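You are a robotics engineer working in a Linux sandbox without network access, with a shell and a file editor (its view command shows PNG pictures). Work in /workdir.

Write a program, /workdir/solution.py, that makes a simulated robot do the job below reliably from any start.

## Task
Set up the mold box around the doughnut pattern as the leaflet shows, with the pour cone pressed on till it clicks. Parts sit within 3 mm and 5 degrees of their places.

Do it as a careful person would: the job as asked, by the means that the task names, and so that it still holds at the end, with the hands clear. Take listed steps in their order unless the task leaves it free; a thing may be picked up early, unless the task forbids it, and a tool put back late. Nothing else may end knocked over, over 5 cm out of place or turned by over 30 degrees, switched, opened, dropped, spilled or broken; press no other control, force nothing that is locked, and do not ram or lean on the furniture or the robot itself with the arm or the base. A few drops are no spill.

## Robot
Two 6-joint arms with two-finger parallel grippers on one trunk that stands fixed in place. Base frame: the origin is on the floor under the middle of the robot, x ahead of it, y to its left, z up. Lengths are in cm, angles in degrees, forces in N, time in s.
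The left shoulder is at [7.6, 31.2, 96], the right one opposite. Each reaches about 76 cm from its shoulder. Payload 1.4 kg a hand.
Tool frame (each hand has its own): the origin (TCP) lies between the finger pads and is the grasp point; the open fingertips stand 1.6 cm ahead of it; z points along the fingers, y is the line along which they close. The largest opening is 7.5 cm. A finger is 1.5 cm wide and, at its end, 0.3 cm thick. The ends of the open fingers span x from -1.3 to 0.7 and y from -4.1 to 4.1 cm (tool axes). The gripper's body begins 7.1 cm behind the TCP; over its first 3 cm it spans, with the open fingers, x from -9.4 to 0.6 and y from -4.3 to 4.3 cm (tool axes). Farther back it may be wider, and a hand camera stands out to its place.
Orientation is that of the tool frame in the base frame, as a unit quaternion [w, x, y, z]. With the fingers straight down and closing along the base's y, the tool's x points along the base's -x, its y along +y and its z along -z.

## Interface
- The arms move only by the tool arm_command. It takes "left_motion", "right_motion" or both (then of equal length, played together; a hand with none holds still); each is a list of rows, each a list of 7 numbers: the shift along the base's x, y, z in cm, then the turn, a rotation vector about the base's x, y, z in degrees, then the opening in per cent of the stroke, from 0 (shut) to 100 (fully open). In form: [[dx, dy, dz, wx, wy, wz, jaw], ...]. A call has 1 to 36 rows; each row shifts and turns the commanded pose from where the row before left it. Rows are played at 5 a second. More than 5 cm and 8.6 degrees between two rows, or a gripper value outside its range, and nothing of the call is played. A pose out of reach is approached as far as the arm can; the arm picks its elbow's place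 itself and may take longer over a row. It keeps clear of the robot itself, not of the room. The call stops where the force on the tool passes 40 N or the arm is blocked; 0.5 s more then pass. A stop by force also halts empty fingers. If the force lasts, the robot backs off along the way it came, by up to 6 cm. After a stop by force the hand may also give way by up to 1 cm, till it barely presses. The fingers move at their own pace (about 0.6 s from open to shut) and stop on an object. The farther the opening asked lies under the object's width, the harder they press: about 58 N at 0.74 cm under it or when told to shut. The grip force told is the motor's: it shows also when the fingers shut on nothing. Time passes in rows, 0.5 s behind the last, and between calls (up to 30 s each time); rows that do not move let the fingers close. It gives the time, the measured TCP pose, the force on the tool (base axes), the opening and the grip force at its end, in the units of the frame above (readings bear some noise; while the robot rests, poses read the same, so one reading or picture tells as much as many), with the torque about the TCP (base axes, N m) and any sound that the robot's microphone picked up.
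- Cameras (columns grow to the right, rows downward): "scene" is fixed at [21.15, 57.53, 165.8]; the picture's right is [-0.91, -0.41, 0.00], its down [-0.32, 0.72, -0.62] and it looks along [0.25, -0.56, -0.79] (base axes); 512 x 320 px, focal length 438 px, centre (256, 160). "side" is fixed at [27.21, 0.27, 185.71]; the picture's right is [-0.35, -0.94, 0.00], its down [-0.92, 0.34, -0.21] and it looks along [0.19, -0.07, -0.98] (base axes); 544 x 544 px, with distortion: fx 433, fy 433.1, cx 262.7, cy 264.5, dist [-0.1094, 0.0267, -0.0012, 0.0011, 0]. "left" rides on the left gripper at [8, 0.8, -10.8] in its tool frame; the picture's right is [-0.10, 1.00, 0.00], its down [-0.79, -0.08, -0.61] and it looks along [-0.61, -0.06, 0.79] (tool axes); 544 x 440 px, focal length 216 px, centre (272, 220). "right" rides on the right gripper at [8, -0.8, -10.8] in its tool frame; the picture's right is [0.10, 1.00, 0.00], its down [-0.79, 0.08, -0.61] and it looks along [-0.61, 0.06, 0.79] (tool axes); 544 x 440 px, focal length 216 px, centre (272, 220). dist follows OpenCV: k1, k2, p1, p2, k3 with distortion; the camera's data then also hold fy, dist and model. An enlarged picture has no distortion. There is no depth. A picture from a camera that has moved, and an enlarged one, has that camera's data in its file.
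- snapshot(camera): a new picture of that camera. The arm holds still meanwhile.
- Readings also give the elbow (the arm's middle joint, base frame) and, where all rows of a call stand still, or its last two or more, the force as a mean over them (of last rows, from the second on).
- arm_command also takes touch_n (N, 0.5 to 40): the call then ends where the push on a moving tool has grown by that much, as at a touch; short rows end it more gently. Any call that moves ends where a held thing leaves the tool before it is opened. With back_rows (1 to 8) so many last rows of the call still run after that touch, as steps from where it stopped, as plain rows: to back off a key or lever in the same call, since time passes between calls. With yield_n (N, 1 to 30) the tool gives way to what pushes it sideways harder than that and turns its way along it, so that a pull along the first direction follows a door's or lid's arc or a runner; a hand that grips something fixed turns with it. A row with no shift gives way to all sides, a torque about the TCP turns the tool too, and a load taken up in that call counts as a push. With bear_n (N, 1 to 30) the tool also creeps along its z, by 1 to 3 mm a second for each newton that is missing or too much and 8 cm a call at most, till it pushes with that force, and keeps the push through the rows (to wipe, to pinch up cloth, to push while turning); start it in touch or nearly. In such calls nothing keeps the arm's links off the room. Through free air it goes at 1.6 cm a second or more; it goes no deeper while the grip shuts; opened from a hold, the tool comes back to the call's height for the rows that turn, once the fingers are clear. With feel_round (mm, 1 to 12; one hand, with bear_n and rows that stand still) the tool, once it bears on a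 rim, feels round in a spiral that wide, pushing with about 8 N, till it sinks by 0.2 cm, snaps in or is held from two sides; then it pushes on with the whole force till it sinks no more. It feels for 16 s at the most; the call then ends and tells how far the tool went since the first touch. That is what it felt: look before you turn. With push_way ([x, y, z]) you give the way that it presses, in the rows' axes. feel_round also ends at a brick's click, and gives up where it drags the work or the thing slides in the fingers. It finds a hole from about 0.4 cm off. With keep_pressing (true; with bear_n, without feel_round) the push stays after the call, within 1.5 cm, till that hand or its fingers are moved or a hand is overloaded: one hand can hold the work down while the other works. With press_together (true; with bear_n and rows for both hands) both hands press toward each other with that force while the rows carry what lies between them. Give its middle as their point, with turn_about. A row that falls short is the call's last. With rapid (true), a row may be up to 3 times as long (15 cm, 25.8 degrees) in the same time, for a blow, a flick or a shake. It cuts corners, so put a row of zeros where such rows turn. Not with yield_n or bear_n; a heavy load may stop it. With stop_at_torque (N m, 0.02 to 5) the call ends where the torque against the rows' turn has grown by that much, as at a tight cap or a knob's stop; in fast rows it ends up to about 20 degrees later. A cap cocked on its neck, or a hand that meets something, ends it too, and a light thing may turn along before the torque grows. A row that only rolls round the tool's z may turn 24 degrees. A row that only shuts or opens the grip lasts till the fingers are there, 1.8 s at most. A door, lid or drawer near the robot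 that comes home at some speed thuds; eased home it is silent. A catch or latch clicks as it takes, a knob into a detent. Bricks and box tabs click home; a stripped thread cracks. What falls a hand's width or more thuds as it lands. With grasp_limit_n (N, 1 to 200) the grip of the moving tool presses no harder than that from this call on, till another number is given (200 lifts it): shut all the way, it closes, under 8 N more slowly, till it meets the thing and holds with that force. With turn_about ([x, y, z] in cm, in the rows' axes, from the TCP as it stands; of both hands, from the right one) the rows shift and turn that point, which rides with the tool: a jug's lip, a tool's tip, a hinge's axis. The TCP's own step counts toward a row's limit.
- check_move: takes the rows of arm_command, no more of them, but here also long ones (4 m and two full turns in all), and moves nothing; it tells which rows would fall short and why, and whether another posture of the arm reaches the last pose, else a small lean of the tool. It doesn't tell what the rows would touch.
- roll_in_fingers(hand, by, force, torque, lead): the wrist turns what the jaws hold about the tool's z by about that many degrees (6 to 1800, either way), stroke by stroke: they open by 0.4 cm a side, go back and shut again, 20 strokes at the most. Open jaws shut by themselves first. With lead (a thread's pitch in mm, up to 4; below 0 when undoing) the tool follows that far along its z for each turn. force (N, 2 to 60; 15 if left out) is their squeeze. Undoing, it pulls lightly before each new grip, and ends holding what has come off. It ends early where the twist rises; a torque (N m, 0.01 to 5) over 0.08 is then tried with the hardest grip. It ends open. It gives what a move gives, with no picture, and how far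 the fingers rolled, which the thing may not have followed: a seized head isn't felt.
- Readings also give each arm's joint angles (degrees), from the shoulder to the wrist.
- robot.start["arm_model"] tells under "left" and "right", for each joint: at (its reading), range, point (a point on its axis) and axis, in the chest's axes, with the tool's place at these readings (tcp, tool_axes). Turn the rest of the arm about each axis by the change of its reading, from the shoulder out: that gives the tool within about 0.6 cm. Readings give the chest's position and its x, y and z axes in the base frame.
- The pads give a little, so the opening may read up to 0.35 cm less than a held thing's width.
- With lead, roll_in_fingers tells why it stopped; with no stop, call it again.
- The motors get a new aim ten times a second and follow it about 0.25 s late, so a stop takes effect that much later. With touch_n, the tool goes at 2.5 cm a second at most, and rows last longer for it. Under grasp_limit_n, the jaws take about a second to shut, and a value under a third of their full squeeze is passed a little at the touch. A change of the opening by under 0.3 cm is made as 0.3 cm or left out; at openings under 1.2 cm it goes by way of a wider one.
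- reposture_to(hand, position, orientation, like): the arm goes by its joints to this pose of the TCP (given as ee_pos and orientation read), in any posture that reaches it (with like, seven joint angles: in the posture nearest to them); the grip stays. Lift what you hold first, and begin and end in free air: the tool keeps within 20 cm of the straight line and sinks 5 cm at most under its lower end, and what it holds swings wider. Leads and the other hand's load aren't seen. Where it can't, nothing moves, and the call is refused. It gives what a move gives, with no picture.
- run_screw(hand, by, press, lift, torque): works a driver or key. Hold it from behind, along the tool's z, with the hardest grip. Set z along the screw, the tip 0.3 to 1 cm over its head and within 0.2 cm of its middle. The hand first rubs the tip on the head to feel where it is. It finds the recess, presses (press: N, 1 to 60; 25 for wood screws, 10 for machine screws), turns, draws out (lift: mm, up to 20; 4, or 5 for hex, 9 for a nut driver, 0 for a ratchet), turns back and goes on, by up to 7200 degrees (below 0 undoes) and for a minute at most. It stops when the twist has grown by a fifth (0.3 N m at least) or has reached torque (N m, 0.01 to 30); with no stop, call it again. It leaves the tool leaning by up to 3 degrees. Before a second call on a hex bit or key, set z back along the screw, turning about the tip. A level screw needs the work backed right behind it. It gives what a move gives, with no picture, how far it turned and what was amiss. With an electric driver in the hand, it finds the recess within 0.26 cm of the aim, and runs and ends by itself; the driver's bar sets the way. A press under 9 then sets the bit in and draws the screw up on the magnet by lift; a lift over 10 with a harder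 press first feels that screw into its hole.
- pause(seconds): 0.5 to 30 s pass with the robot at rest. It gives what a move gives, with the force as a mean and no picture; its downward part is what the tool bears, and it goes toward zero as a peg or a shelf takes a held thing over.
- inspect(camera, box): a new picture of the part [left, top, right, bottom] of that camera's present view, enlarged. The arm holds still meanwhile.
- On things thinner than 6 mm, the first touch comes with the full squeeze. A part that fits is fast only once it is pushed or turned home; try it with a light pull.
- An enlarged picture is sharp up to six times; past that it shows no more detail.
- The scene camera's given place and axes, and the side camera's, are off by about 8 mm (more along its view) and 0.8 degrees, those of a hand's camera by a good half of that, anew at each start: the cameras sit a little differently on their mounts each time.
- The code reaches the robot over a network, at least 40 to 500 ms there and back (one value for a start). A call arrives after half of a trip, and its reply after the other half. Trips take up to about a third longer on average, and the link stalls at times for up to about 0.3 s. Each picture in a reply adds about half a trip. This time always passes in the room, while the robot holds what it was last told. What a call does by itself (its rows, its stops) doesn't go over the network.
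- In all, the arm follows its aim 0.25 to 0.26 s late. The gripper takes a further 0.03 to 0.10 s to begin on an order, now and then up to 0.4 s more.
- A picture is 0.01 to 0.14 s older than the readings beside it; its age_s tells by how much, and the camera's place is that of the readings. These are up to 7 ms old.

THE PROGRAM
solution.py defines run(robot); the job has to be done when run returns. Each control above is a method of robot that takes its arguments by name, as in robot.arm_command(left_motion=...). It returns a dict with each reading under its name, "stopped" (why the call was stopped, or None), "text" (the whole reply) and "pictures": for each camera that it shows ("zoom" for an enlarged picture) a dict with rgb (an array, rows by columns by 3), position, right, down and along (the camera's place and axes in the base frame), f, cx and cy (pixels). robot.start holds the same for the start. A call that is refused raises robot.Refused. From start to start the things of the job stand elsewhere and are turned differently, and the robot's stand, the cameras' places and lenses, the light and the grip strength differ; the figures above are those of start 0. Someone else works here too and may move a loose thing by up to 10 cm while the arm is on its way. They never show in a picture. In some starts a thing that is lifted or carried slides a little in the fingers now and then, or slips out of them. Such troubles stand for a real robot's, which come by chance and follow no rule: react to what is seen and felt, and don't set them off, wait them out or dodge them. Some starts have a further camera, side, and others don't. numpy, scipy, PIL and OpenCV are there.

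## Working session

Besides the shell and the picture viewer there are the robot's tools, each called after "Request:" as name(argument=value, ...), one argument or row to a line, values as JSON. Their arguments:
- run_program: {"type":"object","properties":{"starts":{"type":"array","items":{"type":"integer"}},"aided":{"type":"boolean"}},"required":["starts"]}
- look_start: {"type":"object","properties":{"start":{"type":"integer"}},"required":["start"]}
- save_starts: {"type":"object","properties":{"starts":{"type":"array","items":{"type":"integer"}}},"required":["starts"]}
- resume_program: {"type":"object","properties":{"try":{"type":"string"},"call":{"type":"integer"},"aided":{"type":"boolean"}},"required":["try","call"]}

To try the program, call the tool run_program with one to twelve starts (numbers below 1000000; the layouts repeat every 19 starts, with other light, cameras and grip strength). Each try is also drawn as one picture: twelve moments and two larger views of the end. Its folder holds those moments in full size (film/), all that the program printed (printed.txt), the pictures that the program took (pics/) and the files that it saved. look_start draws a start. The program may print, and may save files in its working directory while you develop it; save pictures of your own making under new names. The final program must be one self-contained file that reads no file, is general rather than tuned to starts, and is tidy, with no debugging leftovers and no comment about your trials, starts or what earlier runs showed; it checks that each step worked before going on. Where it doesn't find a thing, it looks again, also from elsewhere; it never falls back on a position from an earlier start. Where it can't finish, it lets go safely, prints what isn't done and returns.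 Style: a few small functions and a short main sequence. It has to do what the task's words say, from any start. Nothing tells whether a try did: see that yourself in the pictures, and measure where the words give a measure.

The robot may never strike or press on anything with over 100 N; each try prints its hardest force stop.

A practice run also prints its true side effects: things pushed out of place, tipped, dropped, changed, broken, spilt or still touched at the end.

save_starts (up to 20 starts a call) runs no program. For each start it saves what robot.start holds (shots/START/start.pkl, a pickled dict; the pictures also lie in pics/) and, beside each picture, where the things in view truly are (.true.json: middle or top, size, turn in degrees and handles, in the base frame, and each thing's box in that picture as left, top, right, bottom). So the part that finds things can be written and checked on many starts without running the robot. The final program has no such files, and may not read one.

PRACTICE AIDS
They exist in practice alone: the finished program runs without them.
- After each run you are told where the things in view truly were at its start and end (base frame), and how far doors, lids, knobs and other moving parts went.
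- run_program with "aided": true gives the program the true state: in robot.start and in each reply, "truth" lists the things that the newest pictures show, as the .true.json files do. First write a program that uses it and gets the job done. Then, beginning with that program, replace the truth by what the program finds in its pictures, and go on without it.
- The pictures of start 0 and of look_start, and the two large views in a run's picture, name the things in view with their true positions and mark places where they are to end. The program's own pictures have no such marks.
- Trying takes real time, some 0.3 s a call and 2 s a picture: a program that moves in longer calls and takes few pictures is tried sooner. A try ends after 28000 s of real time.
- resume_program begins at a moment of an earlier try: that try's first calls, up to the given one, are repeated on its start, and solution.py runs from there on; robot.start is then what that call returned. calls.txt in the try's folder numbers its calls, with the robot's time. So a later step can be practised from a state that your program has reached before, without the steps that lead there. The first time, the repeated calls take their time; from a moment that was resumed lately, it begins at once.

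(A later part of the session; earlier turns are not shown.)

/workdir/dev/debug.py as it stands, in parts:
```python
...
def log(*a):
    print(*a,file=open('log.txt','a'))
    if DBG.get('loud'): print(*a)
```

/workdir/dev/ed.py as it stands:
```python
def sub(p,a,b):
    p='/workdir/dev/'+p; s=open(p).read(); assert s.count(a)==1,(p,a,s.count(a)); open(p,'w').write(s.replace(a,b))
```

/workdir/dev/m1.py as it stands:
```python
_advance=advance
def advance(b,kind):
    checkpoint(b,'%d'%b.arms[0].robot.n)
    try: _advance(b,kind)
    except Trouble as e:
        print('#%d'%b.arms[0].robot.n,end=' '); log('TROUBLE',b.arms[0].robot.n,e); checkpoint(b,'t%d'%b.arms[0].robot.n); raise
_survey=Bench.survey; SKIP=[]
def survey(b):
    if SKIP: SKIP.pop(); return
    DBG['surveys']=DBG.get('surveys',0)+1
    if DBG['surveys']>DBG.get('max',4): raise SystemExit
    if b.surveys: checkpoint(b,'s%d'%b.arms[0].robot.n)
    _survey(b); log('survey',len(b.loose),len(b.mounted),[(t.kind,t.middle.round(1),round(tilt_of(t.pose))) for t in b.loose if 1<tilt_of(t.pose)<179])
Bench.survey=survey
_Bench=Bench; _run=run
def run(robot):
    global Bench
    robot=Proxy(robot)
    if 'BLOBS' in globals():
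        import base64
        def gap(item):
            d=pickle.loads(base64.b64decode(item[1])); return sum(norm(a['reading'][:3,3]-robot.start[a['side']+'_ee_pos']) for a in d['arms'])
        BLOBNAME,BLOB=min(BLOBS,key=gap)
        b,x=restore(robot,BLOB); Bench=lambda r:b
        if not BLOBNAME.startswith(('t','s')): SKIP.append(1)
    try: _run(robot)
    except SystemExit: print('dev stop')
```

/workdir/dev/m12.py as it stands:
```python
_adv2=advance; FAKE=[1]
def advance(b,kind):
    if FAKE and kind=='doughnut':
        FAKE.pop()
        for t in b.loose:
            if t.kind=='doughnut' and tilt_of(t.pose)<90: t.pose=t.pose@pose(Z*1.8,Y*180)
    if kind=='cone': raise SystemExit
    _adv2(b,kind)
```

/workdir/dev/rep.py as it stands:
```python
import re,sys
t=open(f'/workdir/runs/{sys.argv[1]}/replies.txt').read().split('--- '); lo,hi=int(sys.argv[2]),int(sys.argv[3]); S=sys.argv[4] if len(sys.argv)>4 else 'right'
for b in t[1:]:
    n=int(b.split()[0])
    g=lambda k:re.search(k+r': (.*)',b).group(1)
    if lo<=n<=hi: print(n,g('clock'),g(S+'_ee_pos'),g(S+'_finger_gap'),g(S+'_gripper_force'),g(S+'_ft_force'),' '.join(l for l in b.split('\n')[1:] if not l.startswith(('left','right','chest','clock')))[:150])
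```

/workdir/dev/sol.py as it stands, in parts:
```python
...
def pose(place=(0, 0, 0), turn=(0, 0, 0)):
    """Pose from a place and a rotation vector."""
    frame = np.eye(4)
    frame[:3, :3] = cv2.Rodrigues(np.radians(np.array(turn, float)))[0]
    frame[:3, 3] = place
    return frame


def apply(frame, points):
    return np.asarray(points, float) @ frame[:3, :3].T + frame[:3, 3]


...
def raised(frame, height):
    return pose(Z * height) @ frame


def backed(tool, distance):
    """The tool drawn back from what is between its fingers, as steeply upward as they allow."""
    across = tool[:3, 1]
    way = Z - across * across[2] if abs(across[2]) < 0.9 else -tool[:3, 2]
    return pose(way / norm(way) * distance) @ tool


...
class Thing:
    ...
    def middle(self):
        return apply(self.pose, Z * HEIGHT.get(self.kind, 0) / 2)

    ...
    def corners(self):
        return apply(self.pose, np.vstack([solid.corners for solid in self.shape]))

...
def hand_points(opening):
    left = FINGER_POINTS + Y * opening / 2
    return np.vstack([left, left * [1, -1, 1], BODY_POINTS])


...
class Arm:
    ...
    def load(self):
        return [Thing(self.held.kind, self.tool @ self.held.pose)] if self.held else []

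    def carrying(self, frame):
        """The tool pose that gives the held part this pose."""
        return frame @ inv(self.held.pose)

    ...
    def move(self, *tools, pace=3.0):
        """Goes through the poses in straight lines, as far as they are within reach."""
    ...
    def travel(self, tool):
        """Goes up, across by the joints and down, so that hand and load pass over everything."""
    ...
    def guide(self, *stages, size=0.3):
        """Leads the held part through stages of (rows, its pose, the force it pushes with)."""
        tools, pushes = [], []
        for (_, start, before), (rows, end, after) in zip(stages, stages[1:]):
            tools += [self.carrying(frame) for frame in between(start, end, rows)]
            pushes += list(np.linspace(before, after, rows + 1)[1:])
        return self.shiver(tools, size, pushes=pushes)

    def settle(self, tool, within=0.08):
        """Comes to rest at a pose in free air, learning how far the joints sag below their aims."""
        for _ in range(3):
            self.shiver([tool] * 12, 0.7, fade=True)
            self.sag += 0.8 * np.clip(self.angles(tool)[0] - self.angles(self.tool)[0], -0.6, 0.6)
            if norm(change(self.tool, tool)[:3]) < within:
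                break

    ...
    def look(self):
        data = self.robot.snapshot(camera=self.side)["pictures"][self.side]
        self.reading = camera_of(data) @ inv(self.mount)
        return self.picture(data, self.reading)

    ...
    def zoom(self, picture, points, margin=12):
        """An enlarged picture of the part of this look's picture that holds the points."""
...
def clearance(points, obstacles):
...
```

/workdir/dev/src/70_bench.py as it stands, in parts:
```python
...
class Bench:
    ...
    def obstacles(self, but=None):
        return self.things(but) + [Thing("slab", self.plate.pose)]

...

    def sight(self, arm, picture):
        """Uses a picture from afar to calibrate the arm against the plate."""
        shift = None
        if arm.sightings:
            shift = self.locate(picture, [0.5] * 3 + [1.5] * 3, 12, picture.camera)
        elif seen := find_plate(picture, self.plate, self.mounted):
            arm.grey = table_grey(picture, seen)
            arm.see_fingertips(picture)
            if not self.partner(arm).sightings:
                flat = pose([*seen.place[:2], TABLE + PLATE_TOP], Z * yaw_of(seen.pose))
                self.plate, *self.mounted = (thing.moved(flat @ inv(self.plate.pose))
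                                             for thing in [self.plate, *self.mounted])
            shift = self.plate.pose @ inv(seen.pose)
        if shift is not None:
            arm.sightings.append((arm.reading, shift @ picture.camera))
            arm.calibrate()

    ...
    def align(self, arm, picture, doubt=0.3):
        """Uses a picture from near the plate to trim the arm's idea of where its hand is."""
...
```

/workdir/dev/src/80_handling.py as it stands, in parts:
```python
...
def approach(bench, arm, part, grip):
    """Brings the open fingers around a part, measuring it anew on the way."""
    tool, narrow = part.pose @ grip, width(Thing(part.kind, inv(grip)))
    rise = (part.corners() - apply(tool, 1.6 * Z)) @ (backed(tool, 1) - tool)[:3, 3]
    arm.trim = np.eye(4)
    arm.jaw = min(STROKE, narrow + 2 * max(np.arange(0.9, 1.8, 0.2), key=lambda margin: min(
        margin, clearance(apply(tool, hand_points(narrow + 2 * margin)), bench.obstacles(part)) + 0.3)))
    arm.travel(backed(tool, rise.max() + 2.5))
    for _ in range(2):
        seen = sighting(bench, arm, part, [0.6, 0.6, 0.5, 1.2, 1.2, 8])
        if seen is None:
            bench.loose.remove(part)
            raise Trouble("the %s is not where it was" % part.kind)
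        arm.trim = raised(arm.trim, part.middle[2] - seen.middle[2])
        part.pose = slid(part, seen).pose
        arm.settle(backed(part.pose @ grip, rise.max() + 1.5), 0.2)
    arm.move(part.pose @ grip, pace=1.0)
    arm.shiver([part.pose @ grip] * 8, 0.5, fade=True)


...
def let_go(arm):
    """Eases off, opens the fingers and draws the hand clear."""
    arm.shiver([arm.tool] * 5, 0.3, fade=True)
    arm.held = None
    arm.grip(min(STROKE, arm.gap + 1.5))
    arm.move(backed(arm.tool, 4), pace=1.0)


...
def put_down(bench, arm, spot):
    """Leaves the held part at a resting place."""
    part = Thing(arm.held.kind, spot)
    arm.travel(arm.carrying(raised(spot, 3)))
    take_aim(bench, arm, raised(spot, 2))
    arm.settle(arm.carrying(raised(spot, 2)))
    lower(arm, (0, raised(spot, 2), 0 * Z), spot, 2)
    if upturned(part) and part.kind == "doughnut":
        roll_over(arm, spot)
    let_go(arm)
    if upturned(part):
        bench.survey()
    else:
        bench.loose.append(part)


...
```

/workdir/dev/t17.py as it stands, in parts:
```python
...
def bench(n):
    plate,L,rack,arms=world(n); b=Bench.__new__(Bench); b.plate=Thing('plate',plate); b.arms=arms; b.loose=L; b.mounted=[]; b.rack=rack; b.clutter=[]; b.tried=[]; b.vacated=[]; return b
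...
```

```bash
cd /workdir/dev; cat src/10_geometry.py src/20_shapes.py src/40_arm.py src/60_planning.py
```

```text
"""Sets up the mold box: doughnut, pour cone, four corner posts, four panels.

Everything is measured with the hand cameras, by fitting the parts' outlines to the pictures.
The base plate doubles as the target against which each arm is calibrated. The tight fits are
entered edge first, so that the soft wrist can slide them home. Units: cm, degrees, N.
"""
import itertools
from collections import namedtuple

import cv2
import numpy as np
from numpy.linalg import inv, norm
from scipy.optimize import least_squares
from scipy.spatial import ConvexHull
from scipy.spatial.transform import Rotation

X, Y, Z = np.eye(3)
TABLE = 74.0                    # height given to the table; the calibration absorbs any difference
PLATE_TOP = 2.2
SOCKET_DEPTH = 1.4
SOCKET_OFFSET = 6.0
PIN_SHOULDER = 1.8
PIN_TIP = 2.75
RACK_FLOOR = 0.5
RACK_TOP = 1.7
RACK_PITCH = 3.6
HEIGHT = {"doughnut": 1.8, "cone": 3.6, "post": 7.0, "panel": 5.6}
PANEL_THICKNESS = 0.5


class Trouble(Exception):
    """A step did not work out."""


# ---------------------------------------------------------------- poses (4 x 4 matrices)

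def pose(place=(0, 0, 0), turn=(0, 0, 0)):
    """Pose from a place and a rotation vector."""
    frame = np.eye(4)
    frame[:3, :3] = cv2.Rodrigues(np.radians(np.array(turn, float)))[0]
    frame[:3, 3] = place
    return frame


def apply(frame, points):
    return np.asarray(points, float) @ frame[:3, :3].T + frame[:3, 3]


def change(start, end):
    """Shift and rotation vector, in the outer axes, that take one pose to another."""
    turn = Rotation.from_matrix(end[:3, :3] @ start[:3, :3].T).as_rotvec(degrees=True)
    return np.r_[end[:3, 3] - start[:3, 3], turn]


def changed(frame, step):
    """Inverse of change()."""
    result = pose(turn=step[3:]) @ frame
    result[:3, 3] = frame[:3, 3] + step[:3]
    return result


def between(start, end, count):
    """So many poses that lead evenly from one pose up to and including another."""
    return [changed(start, change(start, end) * (k + 1) / count) for k in range(count)]


def raised(frame, height):
    return pose(Z * height) @ frame


def backed(tool, distance):
    """The tool drawn back from what is between its fingers, as steeply upward as they allow."""
    across = tool[:3, 1]
    way = Z - across * across[2] if abs(across[2]) < 0.9 else -tool[:3, 2]
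    return pose(way / norm(way) * distance) @ tool


def yaw_of(frame):
    return np.degrees(np.arctan2(frame[1, 0], frame[0, 0]))


def tilt_of(frame):
    return np.degrees(np.arccos(np.clip(frame[2, 2], -1, 1)))


def tool_pose(place, heading, tilt):
    """Fingers down, swung forward by tilt, toward the given compass heading."""
    return pose(place, Z * heading) @ pose(turn=Y * (180 - tilt))


# ---------------------------------------------------------------- shapes (lists of convex solids)

class Solid:
    def __init__(self, corners):
        hull = ConvexHull(corners)
        self.corners = hull.points[hull.vertices]
        self.planes = np.unique(hull.equations.round(4), axis=0)


def box(xs, ys, zs):
    return Solid(list(itertools.product(xs, ys, zs)))


def lathe(*profile):
    angles = np.linspace(0, 2 * np.pi, 32, endpoint=False)
    return Solid([(r * np.cos(a), r * np.sin(a), z) for r, z in profile for a in angles])


def finger(side):
    """Sections along a finger: z, its far and near edge in x, its thickness."""
    sections = [(1.6, -0.6, 0.62, 0.28), (0.0, -2.0, 0.66, 0.55), (-2.6, -4.4, 0.72, 1.2),
                (-5.4, -10.0, 0.9, 2.3), (-7.1, -10.0, 0.9, 2.3)]
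    rings = [[(x, side * y, z) for x in (far, near) for y in (0, thick)]
             for z, far, near, thick in sections]
    return [Solid(a + b) for a, b in zip(rings, rings[1:])]


CORNERS = [(1, 1), (1, -1), (-1, 1), (-1, -1)]
SHAPES = {
    "doughnut": [lathe(*[(1.9 + 0.98 * np.sin(a), 0.95 - 0.95 * np.cos(a))
                         for a in np.linspace(0, np.pi, 11)])],
    "cone": [lathe((1.1, 0), (1.1, 1.3)), lathe((1.1, 1.3), (1.6, 2.5), (1.6, 3.6))],
    "post": [box((-0.5, 0.5), (-0.5, 0.5), (0.03, 6.96))]
            + [box((0.32 * i, 0.98 * i), (0.32 * j, 0.98 * j), (0.03, 6.96)) for i, j in CORNERS],
    "panel": [Solid([(i * x, j * 0.25, z) for i, j in CORNERS
                     for x, z in ((5.25, 0), (5.45, 0.2), (5.45, 5.4), (5.25, 5.6))])],
    "plate": [box((-8.5, 8.5), (-8.5, 8.5), (-0.001, 0))]
             + [box(SOCKET_OFFSET * i + np.array([-1.035, 1.035]),
                    SOCKET_OFFSET * j + np.array([-1.035, 1.035]), (-0.001, 0)) for i, j in CORNERS],
    "pin": [lathe((0.8, 0), (0.8, PIN_SHOULDER), (0.3, PIN_TIP))],
    "rack": [box((-4.5, 4.5), (-7, 7), (0, RACK_TOP))],
    "clutter": [box((-0.6, 0.6), (-0.6, 0.6), (0, 3.3))],
    "left finger": finger(1),
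    "right finger": finger(-1),
    "palm": [box((-10, 1), (-4.5, 4.5), (-16, -6.3))],
    "camera": [box((7.0, 10.6), (-2.2, 2.2), (-13.5, -10.0)), box((1, 7), (-1.3, 1.3), (-13, -11))],
    "slab": [box((-8.5, 8.5), (-8.5, 8.5), (-PLATE_TOP, 0))],
}


class Thing:
    """A shape at a pose. A part's origin is the middle of its underside; the plate's, of its top."""

    def __init__(self, kind, frame, shape=None):
        self.kind, self.pose = kind, frame
        self.shape = SHAPES[kind] if shape is None else shape
        self.radius = max(norm(solid.corners, axis=1).max() for solid in self.shape)

    @property
    def place(self):
        return self.pose[:3, 3]

    @property
    def middle(self):
        return apply(self.pose, Z * HEIGHT.get(self.kind, 0) / 2)

    def moved(self, motion):
        return Thing(self.kind, motion @ self.pose, self.shape)

    def corners(self):
        return apply(self.pose, np.vstack([solid.corners for solid in self.shape]))

    def blocks(self, eye, points, margin=0.0, reach=1.0):
        """Which sight lines from the eye to the points (or reach times as far) hit this thing."""
        inward = inv(self.pose)
        eye = apply(inward, eye)
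        rays = apply(inward, points) - eye
        hit = np.zeros(len(rays), bool)
        for solid in self.shape:
            slope = rays @ solid.planes[:, :3].T + 1e-12
            cross = (margin - solid.planes[:, :3] @ eye - solid.planes[:, 3]) / slope
            enter = np.where(slope < 0, cross, 0).max(1)
            hit |= np.maximum(enter, 0) < np.where(slope > 0, cross, reach).min(1)
        return hit

    def distance(self, points):
        """A lower bound of the distance to the points; negative inside."""
        local = apply(inv(self.pose), points)
        return np.min([(local @ solid.planes[:, :3].T + solid.planes[:, 3]).max(-1)
                       for solid in self.shape], 0)


def gripper(tool, opening):
    return [Thing("left finger", tool @ pose(Y * opening / 2)),
            Thing("right finger", tool @ pose(-Y * opening / 2)), Thing("palm", tool)]



def width(held):
    """The extent along the fingers' closing line of a thing that is posed in the tool's frame."""
    return np.ptp(held.corners()[:, 1])


def surface(shape, spacing):
    """Points that cover a shape: its solids' corners, and points on the lines between them."""
    points = []
    for solid in shape:
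        corners = solid.corners[::max(1, len(solid.corners) // 16)]
        for a, b in itertools.combinations(corners, 2):
            points += list(np.linspace(a, b, int(norm(a - b) / spacing) + 2))
    points = np.array(points)
    return points[np.unique(np.rint(points / spacing), axis=0, return_index=True)[1]]


FINGER_POINTS = np.vstack([surface(finger(1)[:2], 0.45), surface(finger(1)[2:], 0.9)])
FINGER_POINTS[:, 2] = np.minimum(FINGER_POINTS[:, 2], 1.15)      # the very tips may touch things
BODY_POINTS = np.vstack([surface(SHAPES["palm"], 1.4), surface(SHAPES["camera"], 0.8) + 0.6 * X])
REAR_POINTS = np.vstack([solid.corners for solid in SHAPES["palm"] + SHAPES["camera"]]
                        + [box((-7.5, -1.5), (-3, 3), (-26, -20)).corners])


def hand_points(opening):
    left = FINGER_POINTS + Y * opening / 2
    return np.vstack([left, left * [1, -1, 1], BODY_POINTS])


# ---------------------------------------------------------------- arms

LINKS = [(0 * Z, Z), (2 * X, Y), (26.4 * Z, Y), (25.2 * Z, Y), (7.39 * Z, X), (0 * Z, Z)]
TCP = np.array([4.43, 0, 16.62])
STRETCH = 51.4                                   # shoulder to wrist with the elbow almost straight
JOINT_RANGE = np.array([[-140, -85, 0, -72, -84, -115], [140, 115, 158, 100, 84, 115]])
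JOINT_STIFFNESS = np.repeat([560, 28], 3)        # N cm per degree
STROKE = 7.5
TRUNK_FRONT = 9.3                                # how far ahead of the shoulders the hands must stay
HEADROOM = 12.5                                  # over the table, for crossing it


def chain(base, angles):
    """The frames of the six joints and of the tool."""
    frames = [pose(base)]
    for (offset, axis), angle in zip(LINKS, angles):
        frames.append(frames[-1] @ pose(offset, axis * angle))
    return frames[1:] + [frames[-1] @ pose(TCP)]


def joints(base, tool):
    """Joint angles for a tool pose, and the stretch that it asks for.

    A pose that is too far away is drawn in toward the shoulder, keeping height and orientation.
    """
    wrist = apply(tool, -TCP) - base
    swing = np.degrees(np.arctan2(wrist[1], wrist[0]))
    axes = (pose(turn=-Z * swing) @ tool)[:3, :3]
    pitch, side, roll = Rotation.from_matrix(axes).as_euler("YXZ")
    out = np.hypot(*wrist[:2]) - 2 - 7.39 * np.sin(pitch)
    up = wrist[2] - 7.39 * np.cos(pitch)
    stretch = np.hypot(out, up)
    length = np.clip(stretch, 5, STRETCH)
    rise = np.arccos(np.clip(up / length, -1, 1))
    shoulder = rise - np.arccos((26.4 ** 2 + length ** 2 - 25.2 ** 2) / (2 * 26.4 * length))
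    elbow = np.arccos((length ** 2 - 26.4 ** 2 - 25.2 ** 2) / (2 * 26.4 * 25.2))
    bend = pitch % (2 * np.pi) - shoulder - elbow
    return np.r_[swing, np.degrees([shoulder, elbow, bend, side, roll])], stretch


class Arm:
    """One arm with its camera. Poses are true ones, unless they are called readings or aims."""

    def __init__(self, robot, side):
        self.robot, self.side = robot, side
        self.base = np.r_[robot.start["arm_model"][side]["point"][0][:2], 0] \
            + robot.start["chest position"]
        self.errors = np.zeros(15)           # joint offsets, camera mount, shift of the base
        self.sightings = []                  # pairs of reading and true camera pose
        self.tcp_seen = None                 # the TCP in camera axes, as the fingertips show it
        self.trim = np.eye(4)                # what the last look at the plate left unexplained
        self.sag = np.zeros(6)
        self.grey = None
        self.jaw = STROKE
        self.clicked = False
        self.held = None                     # the part in the fingers, with its pose in the tool's frame
        self.note(robot.start)
        self.aim = self.reading
        self.mount = inv(self.reading) @ camera_of(robot.start["pictures"][side])

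    def note(self, reply):
        w, x, y, z = reply[self.side + "_orientation"]
        self.reading = pose(reply[self.side + "_ee_pos"],
                            Rotation.from_quat([x, y, z, w]).as_rotvec(degrees=True))
        self.gap = reply[self.side + "_finger_gap"]
        self.reply = reply

    def modelled(self, reading, errors):
        return chain(self.base + errors[12:], joints(self.base, reading)[0] + errors[:6])[-1]

    def lens(self, errors):
        return self.mount @ pose(errors[6:9], errors[9:12])

    @property
    def tool(self):
        return self.trim @ self.modelled(self.reading, self.errors)

    @property
    def load(self):
        return [Thing(self.held.kind, self.tool @ self.held.pose)] if self.held else []

    def carrying(self, frame):
        """The tool pose that gives the held part this pose."""
        return frame @ inv(self.held.pose)

    def angles(self, tool):
        """The joint readings at which the tool truly has this pose, and the stretch."""
        angles, stretch = joints(self.base + self.errors[12:], inv(self.trim) @ tool)
        return angles - self.errors[:6], stretch

    def slack(self, tool):
        """How much farther the arm could stretch at this pose; negative if it is out of reach."""
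        angles, stretch = self.angles(tool)
        spare = np.minimum(angles - JOINT_RANGE[0], JOINT_RANGE[1] - angles)[[0, 1, 3, 4, 5]]
        rear = apply(tool, REAR_POINTS)[:, 0].min() - self.base[0] - self.errors[12]
        return min(STRETCH - stretch, stretch - 14, spare.min() / 3, 2 * (rear - TRUNK_FRONT))

    def aim_for(self, tool, push=None, offset=0):
        """The command that brings the tool to a pose, where its load pushes with the given force."""
        angles = self.angles(tool)[0] + self.sag + offset
        if push is not None:
            *frames, end = chain(self.base, angles)
            tip = apply(end, self.held.place if self.held else 0 * Z)
            torques = [np.cross(tip - frame[:3, 3], push) @ frame[:3, :3] @ axis
                       for frame, (_, axis) in zip(frames, LINKS)]
            angles = angles + torques / JOINT_STIFFNESS
        return chain(self.base, angles)[-1]

    def send(self, aims, pace=3.0, rest=1, **options):
        """Plays straight stretches through the aims, at pace cm a row."""
        rows = []
        for aim in aims:
            step = change(self.aim, aim)
            count = int(max(norm(step[:3]) / pace, norm(step[3:]) / min(7.5, 2 + 2 * pace))) + 1
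            rows += [[*(step / count)]] * count
            self.aim = aim
        rows = [[*map(float, row), 100 * self.jaw / STROKE] for row in rows + [[0] * 6] * rest]
        for first in range(0, len(rows), 36):
            self.note(self.robot.arm_command(**{self.side + "_motion": rows[first:first + 36]},
                                             **options))
            text = self.reply["text"]
            self.clicked |= "snap" in text or "click" in text
            halted = self.reply["stopped"] or "out of reach" in text
            if halted:
                self.aim = self.reading
            if self.held and ("left the tool" in text or self.gap < 0.4 * width(self.held)):
                kind, self.held = self.held.kind, None
                raise Trouble("the %s slipped out of the fingers" % kind)
            if halted:
                return False
        return True

    def move(self, *tools, pace=3.0):
        """Goes through the poses in straight lines, as far as they are within reach."""
        aims, here = [], self.tool
        for tool in tools:
            step = change(here, tool)
            count = int(max(norm(step[:3]) / pace, norm(step[3:]) / 7)) + 1
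            aims += [self.aim_for(changed(here, step * (k + 1) / count)) for k in range(count)]
            here = tool
        return self.send(aims, pace * 1.3)

    def travel(self, tool):
        """Goes up, across by the joints and down, so that hand and load pass over everything."""
        points = np.vstack([hand_points(self.jaw)] + ([self.held.corners()] if self.held else []))

        def lifted(frame):
            return raised(frame, max(0, TABLE + HEADROOM - apply(frame, points)[:, 2].min()))

        self.sag = np.zeros(6)
        first, last = (self.angles(lifted(end))[0] for end in (self.tool, tool))
        count = int(np.abs(last - first).max() / 12) + 2
        way = [lifted(self.trim @ chain(self.base + self.errors[12:], angles + self.errors[:6])[-1])
               for angles in np.linspace(first, last, count)]
        if not self.move(*way, tool):
            raise Trouble("the %s arm was stopped on its way" % self.side)

    def shiver(self, tools, size, fade=False, pushes=None):
        """Goes through the poses, one a row, shaking every joint so that friction can't hold it."""
        aims, pushes = [], [None] * len(tools) if pushes is None else pushes
        for k, (tool, push) in enumerate(zip(tools, pushes)):
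            swing = size * (-1) ** k * (1 - (k + 1) / len(tools) if fade else 1)
            aims.append(self.aim_for(tool, push, swing * np.array([0.6, 0.6, 0.8, 1, 1, 1.5])))
        return self.send(aims + [self.aim_for(tools[-1], pushes[-1])], pace=4)

    def guide(self, *stages, size=0.3):
        """Leads the held part through stages of (rows, its pose, the force it pushes with)."""
        tools, pushes = [], []
        for (_, start, before), (rows, end, after) in zip(stages, stages[1:]):
            tools += [self.carrying(frame) for frame in between(start, end, rows)]
            pushes += list(np.linspace(before, after, rows + 1)[1:])
        return self.shiver(tools, size, pushes=pushes)

    def settle(self, tool, within=0.08):
        """Comes to rest at a pose in free air, learning how far the joints sag below their aims."""
        for _ in range(3):
            self.shiver([tool] * 12, 0.7, fade=True)
            self.sag += 0.8 * np.clip(self.angles(tool)[0] - self.angles(self.tool)[0], -0.6, 0.6)
            if norm(change(self.tool, tool)[:3]) < within:
                break

    def grip(self, opening, force=200):
        self.jaw = opening
        self.send([], rest=2, grasp_limit_n=force)

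    def look(self):
        data = self.robot.snapshot(camera=self.side)["pictures"][self.side]
        self.reading = camera_of(data) @ inv(self.mount)
        return self.picture(data, self.reading)

    def picture(self, data, reading):
        tool = self.trim @ self.modelled(reading, self.errors)
        grey = self.grey if self.grey is not None else np.median(data["rgb"][:190], axis=(0, 1))
        return Picture(data, tool @ self.lens(self.errors), grey, gripper(tool, self.gap))

    def zoom(self, picture, points, margin=12):
        """An enlarged picture of the part of this look's picture that holds the points."""
        pixels = np.clip(picture.project(points), 0, picture.size)
        low, high = pixels.min(0) - margin, pixels.max(0) + margin
        half = picture.size / 2 * np.clip(((high - low) / picture.size).max(), 0.2, 0.9)
        middle = np.clip((low + high) / 2, half, picture.size - half)
        area = [int(v) for v in np.r_[middle - half, middle + half]]
        data = self.robot.inspect(camera=self.side, box=area)["pictures"]["zoom"]
        return Picture(data, picture.camera, self.grey, picture.hand)

    def fingers(self):
        return gripper(self.tool, self.gap)

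    def see_fingertips(self, picture):
        tips, roots = ([Solid(solid.corners + Y * side * self.gap / 2) for side in (1, -1)
                        for solid in finger(side)[part]] for part in (slice(2), slice(2, 4)))
        tips, roots = Thing("fingertips", self.tool, tips), Thing("palm", self.tool, roots)
        tips = fit(self.zoom(picture, tips.corners(), 20), tips, [0.4] * 6, [roots], span=24)
        if tips.support > 0.35:
            self.tcp_seen = apply(inv(picture.camera), tips.place)

    def calibrate(self):
        """Fits joint offsets, camera mount and base shift to the plate's and the fingertips' looks."""
        likely = np.r_[5, [2.5] * 5, [0.35] * 3, [0.4] * 3, 2.5, 2.5, 1.2]

        def misfit(errors):
            gaps = [change(self.modelled(reading, errors), camera @ inv(self.lens(errors)))
                    / np.repeat([0.12, 0.25], 3) for reading, camera in self.sightings]
            if self.tcp_seen is not None:
                gaps.append((inv(self.lens(errors))[:3, 3] - self.tcp_seen) / 0.05)
            return np.concatenate(gaps + [errors / likely])

        self.errors = least_squares(misfit, self.errors, method="lm", ftol=1e-4).x
        self.trim = np.eye(4)

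# ---------------------------------------------------------------- ways into the seats

Plan = namedtuple("Plan", "cost arm grip start goal stages last")
STRAIGHT = [(0, [], np.eye(4))]                  # the way to a place in the open
RACK_SLOTS = [pose([0, RACK_PITCH * k, RACK_FLOOR]) for k in (-1.5, -0.5, 0.5, 1.5)]


def seats(kind):
    """Where parts of a kind belong, in the plate's frame."""
    if kind == "post":
        return [pose([SOCKET_OFFSET * i, SOCKET_OFFSET * j, -SOCKET_DEPTH]) for i, j in CORNERS]
    if kind == "panel":
        return [pose(turn=Z * angle) @ pose(Y * SOCKET_OFFSET) for angle in (0, 90, 180, 270)]
    return [pose(Z * (PIN_SHOULDER if kind == "cone" else 0))]


def corner_first(i, j):
    """Stages that dip one corner of a post into its socket, slide it home and right the post."""
    def leaning(lean, inset, depth):
        corner = np.array([i, j, 0])
        return pose(corner * (1.03 - inset) + Z * (SOCKET_DEPTH - depth),
                    np.cross(Z, corner) * lean) @ pose(-corner)

    down = 5 if i > 0 else 1.5
    return [(0, leaning(11, 0.35, -0.7), (0, 0, 0)),
            (6, leaning(11, 0.35, 0.4), (0, 0, -1.5)),
            (6, leaning(11, 0.3, 0.45), (0, 2.5 * j, -2)),
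            (6, leaning(11, 0, 0.5), (2 * i, 2 * j, -down)),
            (12, leaning(0, 0, 0.6), (2 * i, 2 * j, -0.9 * down))]


def edge_first(side, rest):
    """Stages that rub a panel's lower edge into the slots, far end first, and right it to a lean.

    The far end pushes its post outward, so that the near end finds room.
    """
    def leaning(lean, inset, depth, dip, along):
        corner = np.array([5.25, side * PANEL_THICKNESS / 2, 0])
        return (pose([corner[0] + along, side * (0.31 - inset), HEIGHT["panel"] - depth],
                     -X * side * lean) @ pose(turn=Y * dip) @ pose(-corner))

    return [(0, leaning(17, 0.4, -0.6, 4, -0.25), (0, 0, 0)),
            (5, leaning(17, 0.4, 0.1, 4, -0.25), (0, 0, -0.3)),
            (5, leaning(17, 0.4, 0.2, 4, -0.25), (0, 0, -2.2)),
            (12, leaning(17, 0, 0.25, 4, -0.25), (0, 1.2 * side, -2.8)),
            (8, leaning(17, 0.1, 0.25, 3, 0.3), (1.5, 0.6 * side, -2.8)),
            (10, leaning(17, 0.4, 0.2, 0, 0.3), (1.5, -0.6 * side, -3)),
            (12, leaning(17, 0, 0.3, -0.5, 0.2), (1, 1.4 * side, -3.2)),
            (14, leaning(rest, 0.06, 0.55, 0, 0), (0, 0.4 * side, -3.5))]


def entries(kind):
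    """Ways into a seat: (cost, stages of rows, pose in the seat's frame and push, pose to let go at).

    A panel whose slots are almost out of reach is let go while it still leans toward the hand.
    """
    if kind == "post":
        return [(0 if i > 0 else 4, corner_first(i, j), np.eye(4)) for i, j in CORNERS]
    if kind == "panel":
        return [(0, edge_first(side, 0), np.eye(4)) for side in (1, -1)] + [
            (1 + rest / 3, edge_first(side, rest), edge_first(side, rest)[-1][1] @ pose(-Z * 5 / rest))
            for side in (1, -1) for rest in (4, 8, 12)]
    return [(0, [(0, pose(Z * (3.2 if kind == "doughnut" else 1.4)), (0, 0, 0)),
                 (12, pose(Z * 0.4), (0, 0, 0))], np.eye(4))]


# ---------------------------------------------------------------- planning grasps

def clearance(points, obstacles):
    points = points[points[:, 2] < max(points[:, 2].min() + 0.1, TABLE + 10)]
    gaps = [points[:, 2].min() - TABLE, 2]
    for thing in obstacles:
        near = points[norm(points[:, :2] - thing.middle[:2], axis=1) < thing.radius + 2]
        if len(near):
            gaps.append(thing.distance(near).min())
    return min(gaps)


def grip_at(point, tilt, bite):
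    """A tool pose whose fingers hold a point that lies bite cm ahead of the TCP."""
    return tool_pose(point, 0, tilt) @ pose(-Z * bite)


def grips(kind, rough=False):
    """Ways to hold a part: (cost, tool pose in the part's frame).

    Those with an added cost are for a part that lies on its side. Rough ones only serve to shift it.
    """
    height, bite, best = {"doughnut": (1.0, 1.15, 20), "cone": (2.9, 0.6, 20),
                          "post": (5.2, 0.0, 50), "panel": (4.4, 0.0, 25)}[kind]
    ways = [(abs(tilt - best) / 30 + abs(along) / 4, grip_at([along, 0, height], tilt, bite))
            for tilt in range(10, 75, 5)
            for along in ((-3.6, -2.4, -1.2, 0, 1.2) if kind == "panel" else (0,))]
    if kind == "post":
        ways += [(1, grip_at(Z * height, tilt, 1.0)) for tilt in range(55, 75, 5) for height in (5.2, 5.8)]
    if kind == "post" and rough:
        ways += [(1, grip_at(Z * 3.5, tilt, 1.0)) for tilt in (90, 100, 110, 120, 128, 135)]
        ways += [(2, pose(turn=Z * yaw) @ grip_at(Z * 5.2, tilt, 0.6))
                 for tilt in range(40, 70, 5) for yaw in (30, 45, 60)]
    if kind == "doughnut" and rough:
        ways += [(1, grip_at(Z * 0.85, tilt, 1.0)) for tilt in (135, 140, 145, 150, 210, 215, 220)]
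    if kind == "cone" and rough:
        ways += [(1, grip_at(Z * height, tilt, 0.7)) for tilt in range(50, 320, 10)
                 for height in (0.7, 2.9)]
        ways += [(2, pose(Z * 1.8, X * 90) @ grip_at(0 * Z, 0, 0.7))]
    if kind == "panel":
        ways += [(2 + abs(tilt) / 20, pose([along, 0, HEIGHT[kind] / 2], X * roll)
                  @ grip_at(0 * Z, tilt, 1.2 + 0.01 * abs(tilt)))
                 for tilt in range(-30, 40, 10) for along in (-2, 0, 2) for roll in (90, -90)]
    return ways


def turned(kind, frame, flips):
    """The poses of a part that can't be told apart from this one."""
    step = {"post": 90, "panel": 180}.get(kind, 15)
    frames = [frame]
    if flips and kind in ("post", "panel"):
        frames.append(frame @ pose(Z * HEIGHT[kind], Y * 180))
    return [each @ pose(turn=Z * angle) for each in frames for angle in range(0, 360, step)]


def strain(arm, tools, opening, obstacles):
    """How awkward it is for the arm to take all these poses; infinite if it can't."""
    if tools[0][2, 2] > 0.3 or arm.slack(tools[0]) < 0.2:
        return np.inf
    slack = min(arm.slack(tool) for tool in tools + [backed(tools[-1], 2)])
    if slack < 0.2:
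        return np.inf
    room = min(clearance(apply(tool, hand_points(opening)), obstacles) for tool in tools)
    twist = np.abs(arm.angles(tools[0])[0][4:]).sum() / 200
    return twist + 2.5 * ramp(slack, 3, 0) ** 2 + 3 * ramp(room, 1.3, 0) ** 2 if room > 0.1 else np.inf


def stances(holds, kind, frame, ways, obstacles, skews=(0,)):
    """For each hold (arm, cost, grip), the best (cost, part's pose, stages, last pose) at a place.

    With skews, the fingers may come at an angle and turn the part straight as they shut.
    """
    table, middle = [], Thing(kind, frame).middle
    frames = [(abs(skew) / 12, each) for skew in skews
              for each in turned(kind, pose(middle, Z * skew) @ pose(-middle) @ frame, ways is STRAIGHT)]
    for arm, cost, grip in holds:
        opening = width(Thing(kind, inv(grip))) + (1.8 if ways is STRAIGHT else 1)
        rated = []
        for (skew, seat), (extra, stages, last) in itertools.product(frames, ways):
            tools = [seat @ each @ grip for each in [last] + [stage[1] for stage in stages[1::-1]]]
            effort = strain(arm, tools, opening + skew, obstacles)
            rated.append((cost / 2 + skew + extra + effort, seat, stages, last))
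        table.append(min(rated, key=lambda stance: stance[0]))
    return table


def best_transfer(holds, takings, settings):
    """The cheapest plan from the tables of stances at its two ends."""
    return min((Plan(taking[0] + setting[0], arm, grip, taking[1], *setting[1:])
                for (arm, _, grip), taking, setting in zip(holds, takings, settings)),
               key=lambda plan: plan.cost)
```

```bash
cd /workdir/dev; cat ed.py; cat ck.sh; python3 - <<'E'
from ed import sub
sub('src/70_bench.py','''    def sight(self, arm, picture):''','''    def come_to(self, arm, tool, but=None):
        """Brings the hand to a pose. Where things stand close by, it first comes to rest above them."""
        points = np.vstack([hand_points(arm.jaw)] + [apply(inv(arm.tool), part.corners())
                                                     for part in arm.load])
        above = tool
        while clearance(apply(above, points), self.obstacles(but)) < 1.2:
            above = raised(above, 1)
        arm.travel(above)
        if above is not tool:
            arm.settle(above, 0.2)
            self.align(arm, arm.look())
            arm.move(tool, pace=1.0)

    def sight(self, arm, picture):''')
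sub('src/80_handling.py','''    arm.travel(backed(tool, rise.max() + 2.5))''','''    bench.come_to(arm, backed(tool, rise.max() + 2.5), part)''')
sub('src/80_handling.py','''    arm.travel(arm.carrying(raised(spot, 3)))''','''    bench.come_to(arm, arm.carrying(raised(spot, 3)))''')
E
cat > m13.py <<'E'
def roll_over(arm, spot):
    way = -spot[:3, 2] * [1, 1, 0]
    def show(tag):
        p=arm.look(); arm.zoom(p, arm.load[0].corners(), 35)
        log(tag, arm.robot.n, arm.load[0].middle.round(2), arm.gap, arm.reply[arm.side+'_ft_force'])
    show('start'); here=spot
    for push in (6,9,12):
        nxt=pose(1.5*way)@here
        arm.guide((0, here, -2 * Z), (5, here, -push * Z), (14, nxt, 0.5*push*way - push * Z))
        here=nxt; show('push %d'%push)
    let_go(arm); arm.look(); raise SystemExit
E
./ck.sh 044_start79:80; ./build.sh debug.py m2.py blob.py m1.py m12.py m13.py
```

```text
def sub(p,a,b):
    p='/workdir/dev/'+p; s=open(p).read(); assert s.count(a)==1,(p,a,s.count(a)); open(p,'w').write(s.replace(a,b))
#!/bin/bash
# usage: ck.sh run:name ... -> blob.py
echo "BLOBS=[" > /workdir/dev/blob.py
for a in "$@"; do r=${a%:*}; n=${a#*:}
echo "('$n','$(base64 -w0 /workdir/runs/$r/ck_$n.pkl)')," >> /workdir/dev/blob.py
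python3 -c "import pickle;print('$r call',pickle.load(open('/workdir/runs/$r/ck_$n.pkl','rb'))['n'])"
done
echo "]" >> /workdir/dev/blob.py
044_start79 call 80
```

Request:
resume_program(
  try="044_start79",
  call=80,
)

```text
start 79: the program ran to its end; ended at 526 s after 118 calls; force stops 0; side effects: none; picture: runs/053_start79/film.png
truly, at the start (base frame, cm): doughnut pattern middle [40.2, -33.2, 74.9], turned 97.0 degrees; corner post middle [36.5, -12.5, 77.5], turned 146.0 degrees; corner post middle [50.8, -23.2, 77.5], turned 47.0 degrees; corner post middle [44.3, -13.5, 77.5], turned 179.0 degrees; corner post middle [50.4, -31.8, 77.5], turned -25.0 degrees; mold panel middle [51.7, 27.4, 77.3], turned 12.0 degrees; mold panel middle [52.4, 23.9, 77.3], turned 12.0 degrees; mold panel middle [53.2, 20.4, 77.3], turned 12.0 degrees; mold panel middle [53.9, 16.9, 77.3], turned 12.0 degrees; pour cone middle [56.8, -28.2, 75.8], turned -119.0 degrees; display sign middle [44.8, 56.2, 83.5], turned 180.0 degrees; letter a block middle [36.8, -41.0, 75.6], turned -90.0 degrees; letter m block middle [45.3, -41.0, 75.6], turned -90.0 degrees; sign rest middle [44.8, 56.5, 75.0], turned -90.0 degrees; letter c block middle [36.8, -48.5, 75.6], turned -90.0 degrees; mold base middle [47.8, 0.5, 76.5], turned -90.0 degrees
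truly, at the end (base frame, cm): doughnut pattern middle [47.9, 0.4, 77.1], turned -96.0 degrees; corner post middle [36.5, -12.5, 77.5], turned 146.0 degrees; corner post middle [50.8, -23.2, 77.5], turned 47.0 degrees; corner post middle [44.3, -13.5, 77.5], turned 179.0 degrees; corner post middle [50.4, -31.8, 77.5], turned -25.0 degrees; mold panel middle [51.7, 27.4, 77.3], turned 12.0 degrees; mold panel middle [52.4, 23.9, 77.3], turned 12.0 degrees; mold panel middle [53.2, 20.4, 77.3], turned 12.0 degrees; mold panel middle [53.9, 16.9, 77.3], turned 12.0 degrees; pour cone middle [56.8, -28.2, 75.8], turned -119.0 degrees; mold base middle [47.8, 0.5, 76.5], turned -90.0 degrees; slotted block middle [52.8, 22.1, 74.8], turned -78.0 degrees; display sign middle [44.8, 56.2, 83.5], turned 180.0 degrees; leaflet middle [76.6, -8.6, 87.3], turned -104.0 degrees; sign rest middle [44.8, 56.5, 75.0], turned -90.0 degrees; tube lid middle [35.8, 66.0, 74.7], turned 180.0 degrees
#92 Setback: the doughnut slipped out of the fingers.
dev stop
```

```bash
cd /workdir/dev; cat ../runs/053_start79/log.txt; python3 rep.py 053_start79 86 96 right
```

```text
#80 doughnut r15.8 t145 a1 h-15>90 [ 38. -35.]>[ 38. -34.] RELAY
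    align sighting 0.3 False
  seen (array([-0.85,  0.78,  0.13]), '0.88')
    align sighting 0.3 False
  seen (array([-0.05,  0.06,  0.08]), '0.84')
TROUBLE 92 the doughnut slipped out of the fingers
survey 10 0 []
#170 doughnut r1.6 t20 a-0 h-15>40 [ 38. -39.]>[48. -2.]
    align sighting 0.3 False
  seen (array([-0.51,  0.45, -0.15]), '0.86')
    align sighting 0.3 False
  seen (array([-0.02,  0.13,  0.09]), '0.82')
    align set_in 0.3 [-0.  -0.1 -0.2 -0.3  0.1  0. ]
    align take_aim 0.12 [ 0.1 -0.1 -0.  -0.1 -0.  -0.1]
  entered [-0.23 -0.1   0.57] True
  letgo z 76.30
  seated (array([ 0.02, -0.07,  0.05]), '0.74')
87 228.0 [39.67, -33.08, 78.39] 7.5 0.0 [0.3, 0.1, 0.3] 
88 229.4 [39.45, -33.0, 75.51] 7.5 0.0 [0.7, 0.0, 1.6] 
89 231.9 [39.5, -33.03, 75.52] 7.5 0.0 [-0.8, -0.7, -1.7] 
90 234.1 [39.49, -33.04, 75.52] 5.49 5.5 [0.6, -0.1, 0.0] 
91 235.7 [39.31, -32.99, 77.92] 5.49 4.9 [0.7, -0.6, -2.1] 
92 243.4 [41.44, -32.83, 81.43] 2.4 0.0 [1.5, 0.4, -0.6] stopped in row 30 (right hand): the held thing left the tool; the commanded pose is now the measured one 
93 245.4 [41.52, -32.86, 81.38] 0.0 0.1 [-0.6, 0.1, -0.9] 
94 246.6 [41.53, -32.86, 81.36] 1.5 0.1 [-0.3, -0.1, 0.4] 
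95 248.2 [41.5, -32.9, 85.41] 1.5 0.1 [-0.4, -1.2, -1.2] 
96 251.5 [32.28, -40.44, 100.89] 1.5 0.0 [1.9, -0.8, 0.5] 
```

```bash
cd /workdir/dev; for s in 81 82 84 86 88 89; do head -2 ../runs/044_start$s/log.txt | tail -1; done; ./ck.sh 044_start82:$(sed -n 2p ../runs/044_start82/log.txt | sed 's/#\([0-9]*\).*/\1/') 044_start88:$(sed -n 2p ../runs/044_start88/log.txt | sed 's/#\([0-9]*\).*/\1/'); ./build.sh debug.py m2.py blob.py m1.py m12.py m13.py
```

```text
#61 doughnut r1.0 t20 a-0 h29>33 [ 40. -18.]>[50. -2.]
#72 doughnut l1.9 t30 a-1 h-44>-24 [ 38. -10.]>[58.  1.]
#76 doughnut r1.7 t30 a-1 h0>26 [ 40. -29.]>[54.  4.]
#64 doughnut r1.8 t30 a-1 h-1>44 [ 42. -29.]>[53.  4.]
#63 doughnut r1.0 t15 a-0 h16>30 [ 58. -14.]>[48.  1.]
#81 doughnut r1.7 t30 a-1 h15>30 [ 41. -25.]>[52.  4.]
044_start82 call 72
044_start88 call 63
```

Request:
resume_program(
  try="044_start88",
  call=63,
)

```text
start 88: the program ran to its end; ended at 228 s after 38 calls; force stops 0; side effects: none; picture: runs/054_start88/film.png
truly, at the start (base frame, cm): doughnut pattern middle [57.8, -14.4, 74.9], turned 176.0 degrees; corner post middle [41.5, -18.9, 77.5], turned -42.0 degrees; corner post middle [47.7, -17.8, 77.5], turned -126.0 degrees; corner post middle [54.2, -24.2, 77.5], turned -134.0 degrees; corner post middle [33.5, -18.8, 77.5], turned 49.0 degrees; mold panel middle [57.3, 23.7, 77.3], turned -27.0 degrees; mold panel middle [55.7, 20.5, 77.3], turned -27.0 degrees; mold panel middle [54.0, 17.3, 77.3], turned -27.0 degrees; mold panel middle [52.4, 14.0, 77.3], turned -27.0 degrees; pour cone middle [31.0, -6.0, 75.8], turned -99.0 degrees; letter c block middle [36.8, -48.5, 75.6], turned -90.0 degrees; letter a block middle [36.8, -41.0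, 75.6], turned -90.0 degrees; display sign middle [44.8, 56.2, 83.5], turned 180.0 degrees; letter t block middle [45.3, -48.5, 75.6], turned -90.0 degrees; letter m block middle [45.3, -41.0, 75.6], turned -90.0 degrees; sign rest middle [44.8, 56.5, 75.0], turned -90.0 degrees
truly, at the end (base frame, cm): doughnut pattern middle [57.3, -11.7, 74.9], turned -33.0 degrees; corner post middle [41.5, -18.9, 77.5], turned -42.0 degrees; corner post middle [47.7, -17.8, 77.5], turned -126.0 degrees; corner post middle [54.2, -24.2, 77.5], turned -134.0 degrees; corner post middle [33.5, -18.8, 77.5], turned 49.0 degrees; mold panel middle [57.3, 23.7, 77.3], turned -27.0 degrees; mold panel middle [55.7, 20.5, 77.3], turned -27.0 degrees; mold panel middle [54.0, 17.3, 77.3], turned -27.0 degrees; mold panel middle [52.4, 14.0, 77.3], turned -27.0 degrees; pour cone middle [31.0, -6.0, 75.8], turned -99.0 degrees; mold base middle [47.8, 0.5, 76.5], turned -90.0 degrees; display sign middle [44.8, 56.2, 83.5], turned 180.0 degrees; leaflet middle [78.5, 7.4, 87.3], turned -87.0 degrees; slotted block middle [54.9, 18.9, 74.8], turned -117.0 degrees; letter m block middle [45.3, -41.0, 75.6], turned -90.0 degrees; sign rest middle [44.8, 56.5, 75.0], turned -90.0 degrees
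dev stop
```

```bash
cd /workdir/dev; cat ../runs/054_start88/log.txt; python3 rep.py 054_start88 76 102 right; ls ../runs/054_start88/pics | grep png | tail -12; cat ../mont.py
```

```text
#63 doughnut r18.5 t140 a1 h1>120 [ 58. -14.]>[ 57. -13.] RELAY
    align come_to 0.3 [-0.1  0.1 -0.  -0.   0.3 -0.1]
  seen (array([-0.16, -0.1 ,  0.21]), '0.83')
  seen (array([-0.02,  0.06,  0.2 ]), '0.74')
    align take_aim 0.12 False
    align take_aim 0.4 False
start 88 [ 57.76 -13.65  76.78] 5.55 [-2.7, -2.3, 1.0]
push 6 91 [ 56.77 -11.97  76.26] 5.55 [5.4, 3.1, 1.7]
push 9 94 [ 55.73 -10.53  75.79] 5.55 [2.9, 0.4, 5.2]
push 12 97 [55.36 -9.29 75.74] 5.55 [10.0, -0.9, 8.5]
  letgo z 76.02
76 181.4 [56.98, -13.52, 78.02] 5.55 7.4 [1.7, -0.4, 1.0] 
77 183.0 [56.84, -13.5, 80.28] 5.55 8.1 [-0.1, 0.1, -2.2] 
78 190.8 [56.85, -12.54, 81.49] 5.55 7.8 [0.9, 0.2, 0.4] 
79 191.8 [56.8, -12.46, 80.42] 5.55 7.8 [-4.9, -3.0, 0.4] 
80 195.2 [56.87, -12.33, 80.31] 5.55 8.2 [3.8, 2.7, -0.7] 
81 198.5 [56.92, -12.34, 80.57] 5.55 8.1 [4.1, 3.5, -1.3] 
84 202.4 [56.72, -12.21, 80.42] 5.55 8.1 [4.7, 2.9, -2.0] 
85 204.8 [56.54, -12.13, 79.26] 5.55 7.8 [3.3, 4.4, -0.6] 
86 207.2 [56.62, -12.05, 78.44] 5.55 7.5 [-2.7, -2.3, 1.0] 
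89 212.2 [55.63, -10.3, 77.86] 5.55 7.8 [5.4, 3.1, 1.7] 
92 217.3 [54.59, -8.8, 77.32] 5.55 7.8 [2.9, 0.4, 5.2] 
95 222.3 [54.19, -7.51, 77.28] 5.55 7.9 [10.0, -0.9, 8.5] 
98 224.5 [54.34, -7.77, 77.83] 5.55 7.9 [-4.0, -7.2, 0.0] 
99 225.7 [54.35, -7.74, 77.83] 7.03 0.0 [-2.9, -6.1, 0.5] 
100 227.5 [54.3, -7.83, 81.76] 7.03 0.2 [-0.5, -0.6, -1.9] 
095_zoom.png
107_right.png
108_zoom.png
113_right.png
114_zoom.png
116_right.png
117_zoom.png
120_right.png
121_zoom.png
123_right.png
124_zoom.png
128_right.png
import sys
from PIL import Image
def mont(files, out, cols=3, scale=1.0):
    ims=[Image.open(f).convert('RGB') for f in files]
    ims=[i.resize((int(i.width*scale),int(i.height*scale)),Image.LANCZOS) for i in ims]
    w=max(i.width for i in ims); h=max(i.height for i in ims)
    rows=(len(ims)+cols-1)//cols
    m=Image.new('RGB',(w*cols,h*rows))
    for k,i in enumerate(ims): m.paste(i,((k%cols)*w,(k//cols)*h))
    m.save(out)
if __name__=='__main__':
    mont(sys.argv[4:], sys.argv[1], int(sys.argv[2]), float(sys.argv[3]))
```

```bash
cd /workdir/runs/054_start88/pics; python3 /workdir/mont.py /workdir/pics/a.png 3 0.7 113_right.png 116_right.png 120_right.png 123_right.png 128_right.png
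```

```text
(no output)
```

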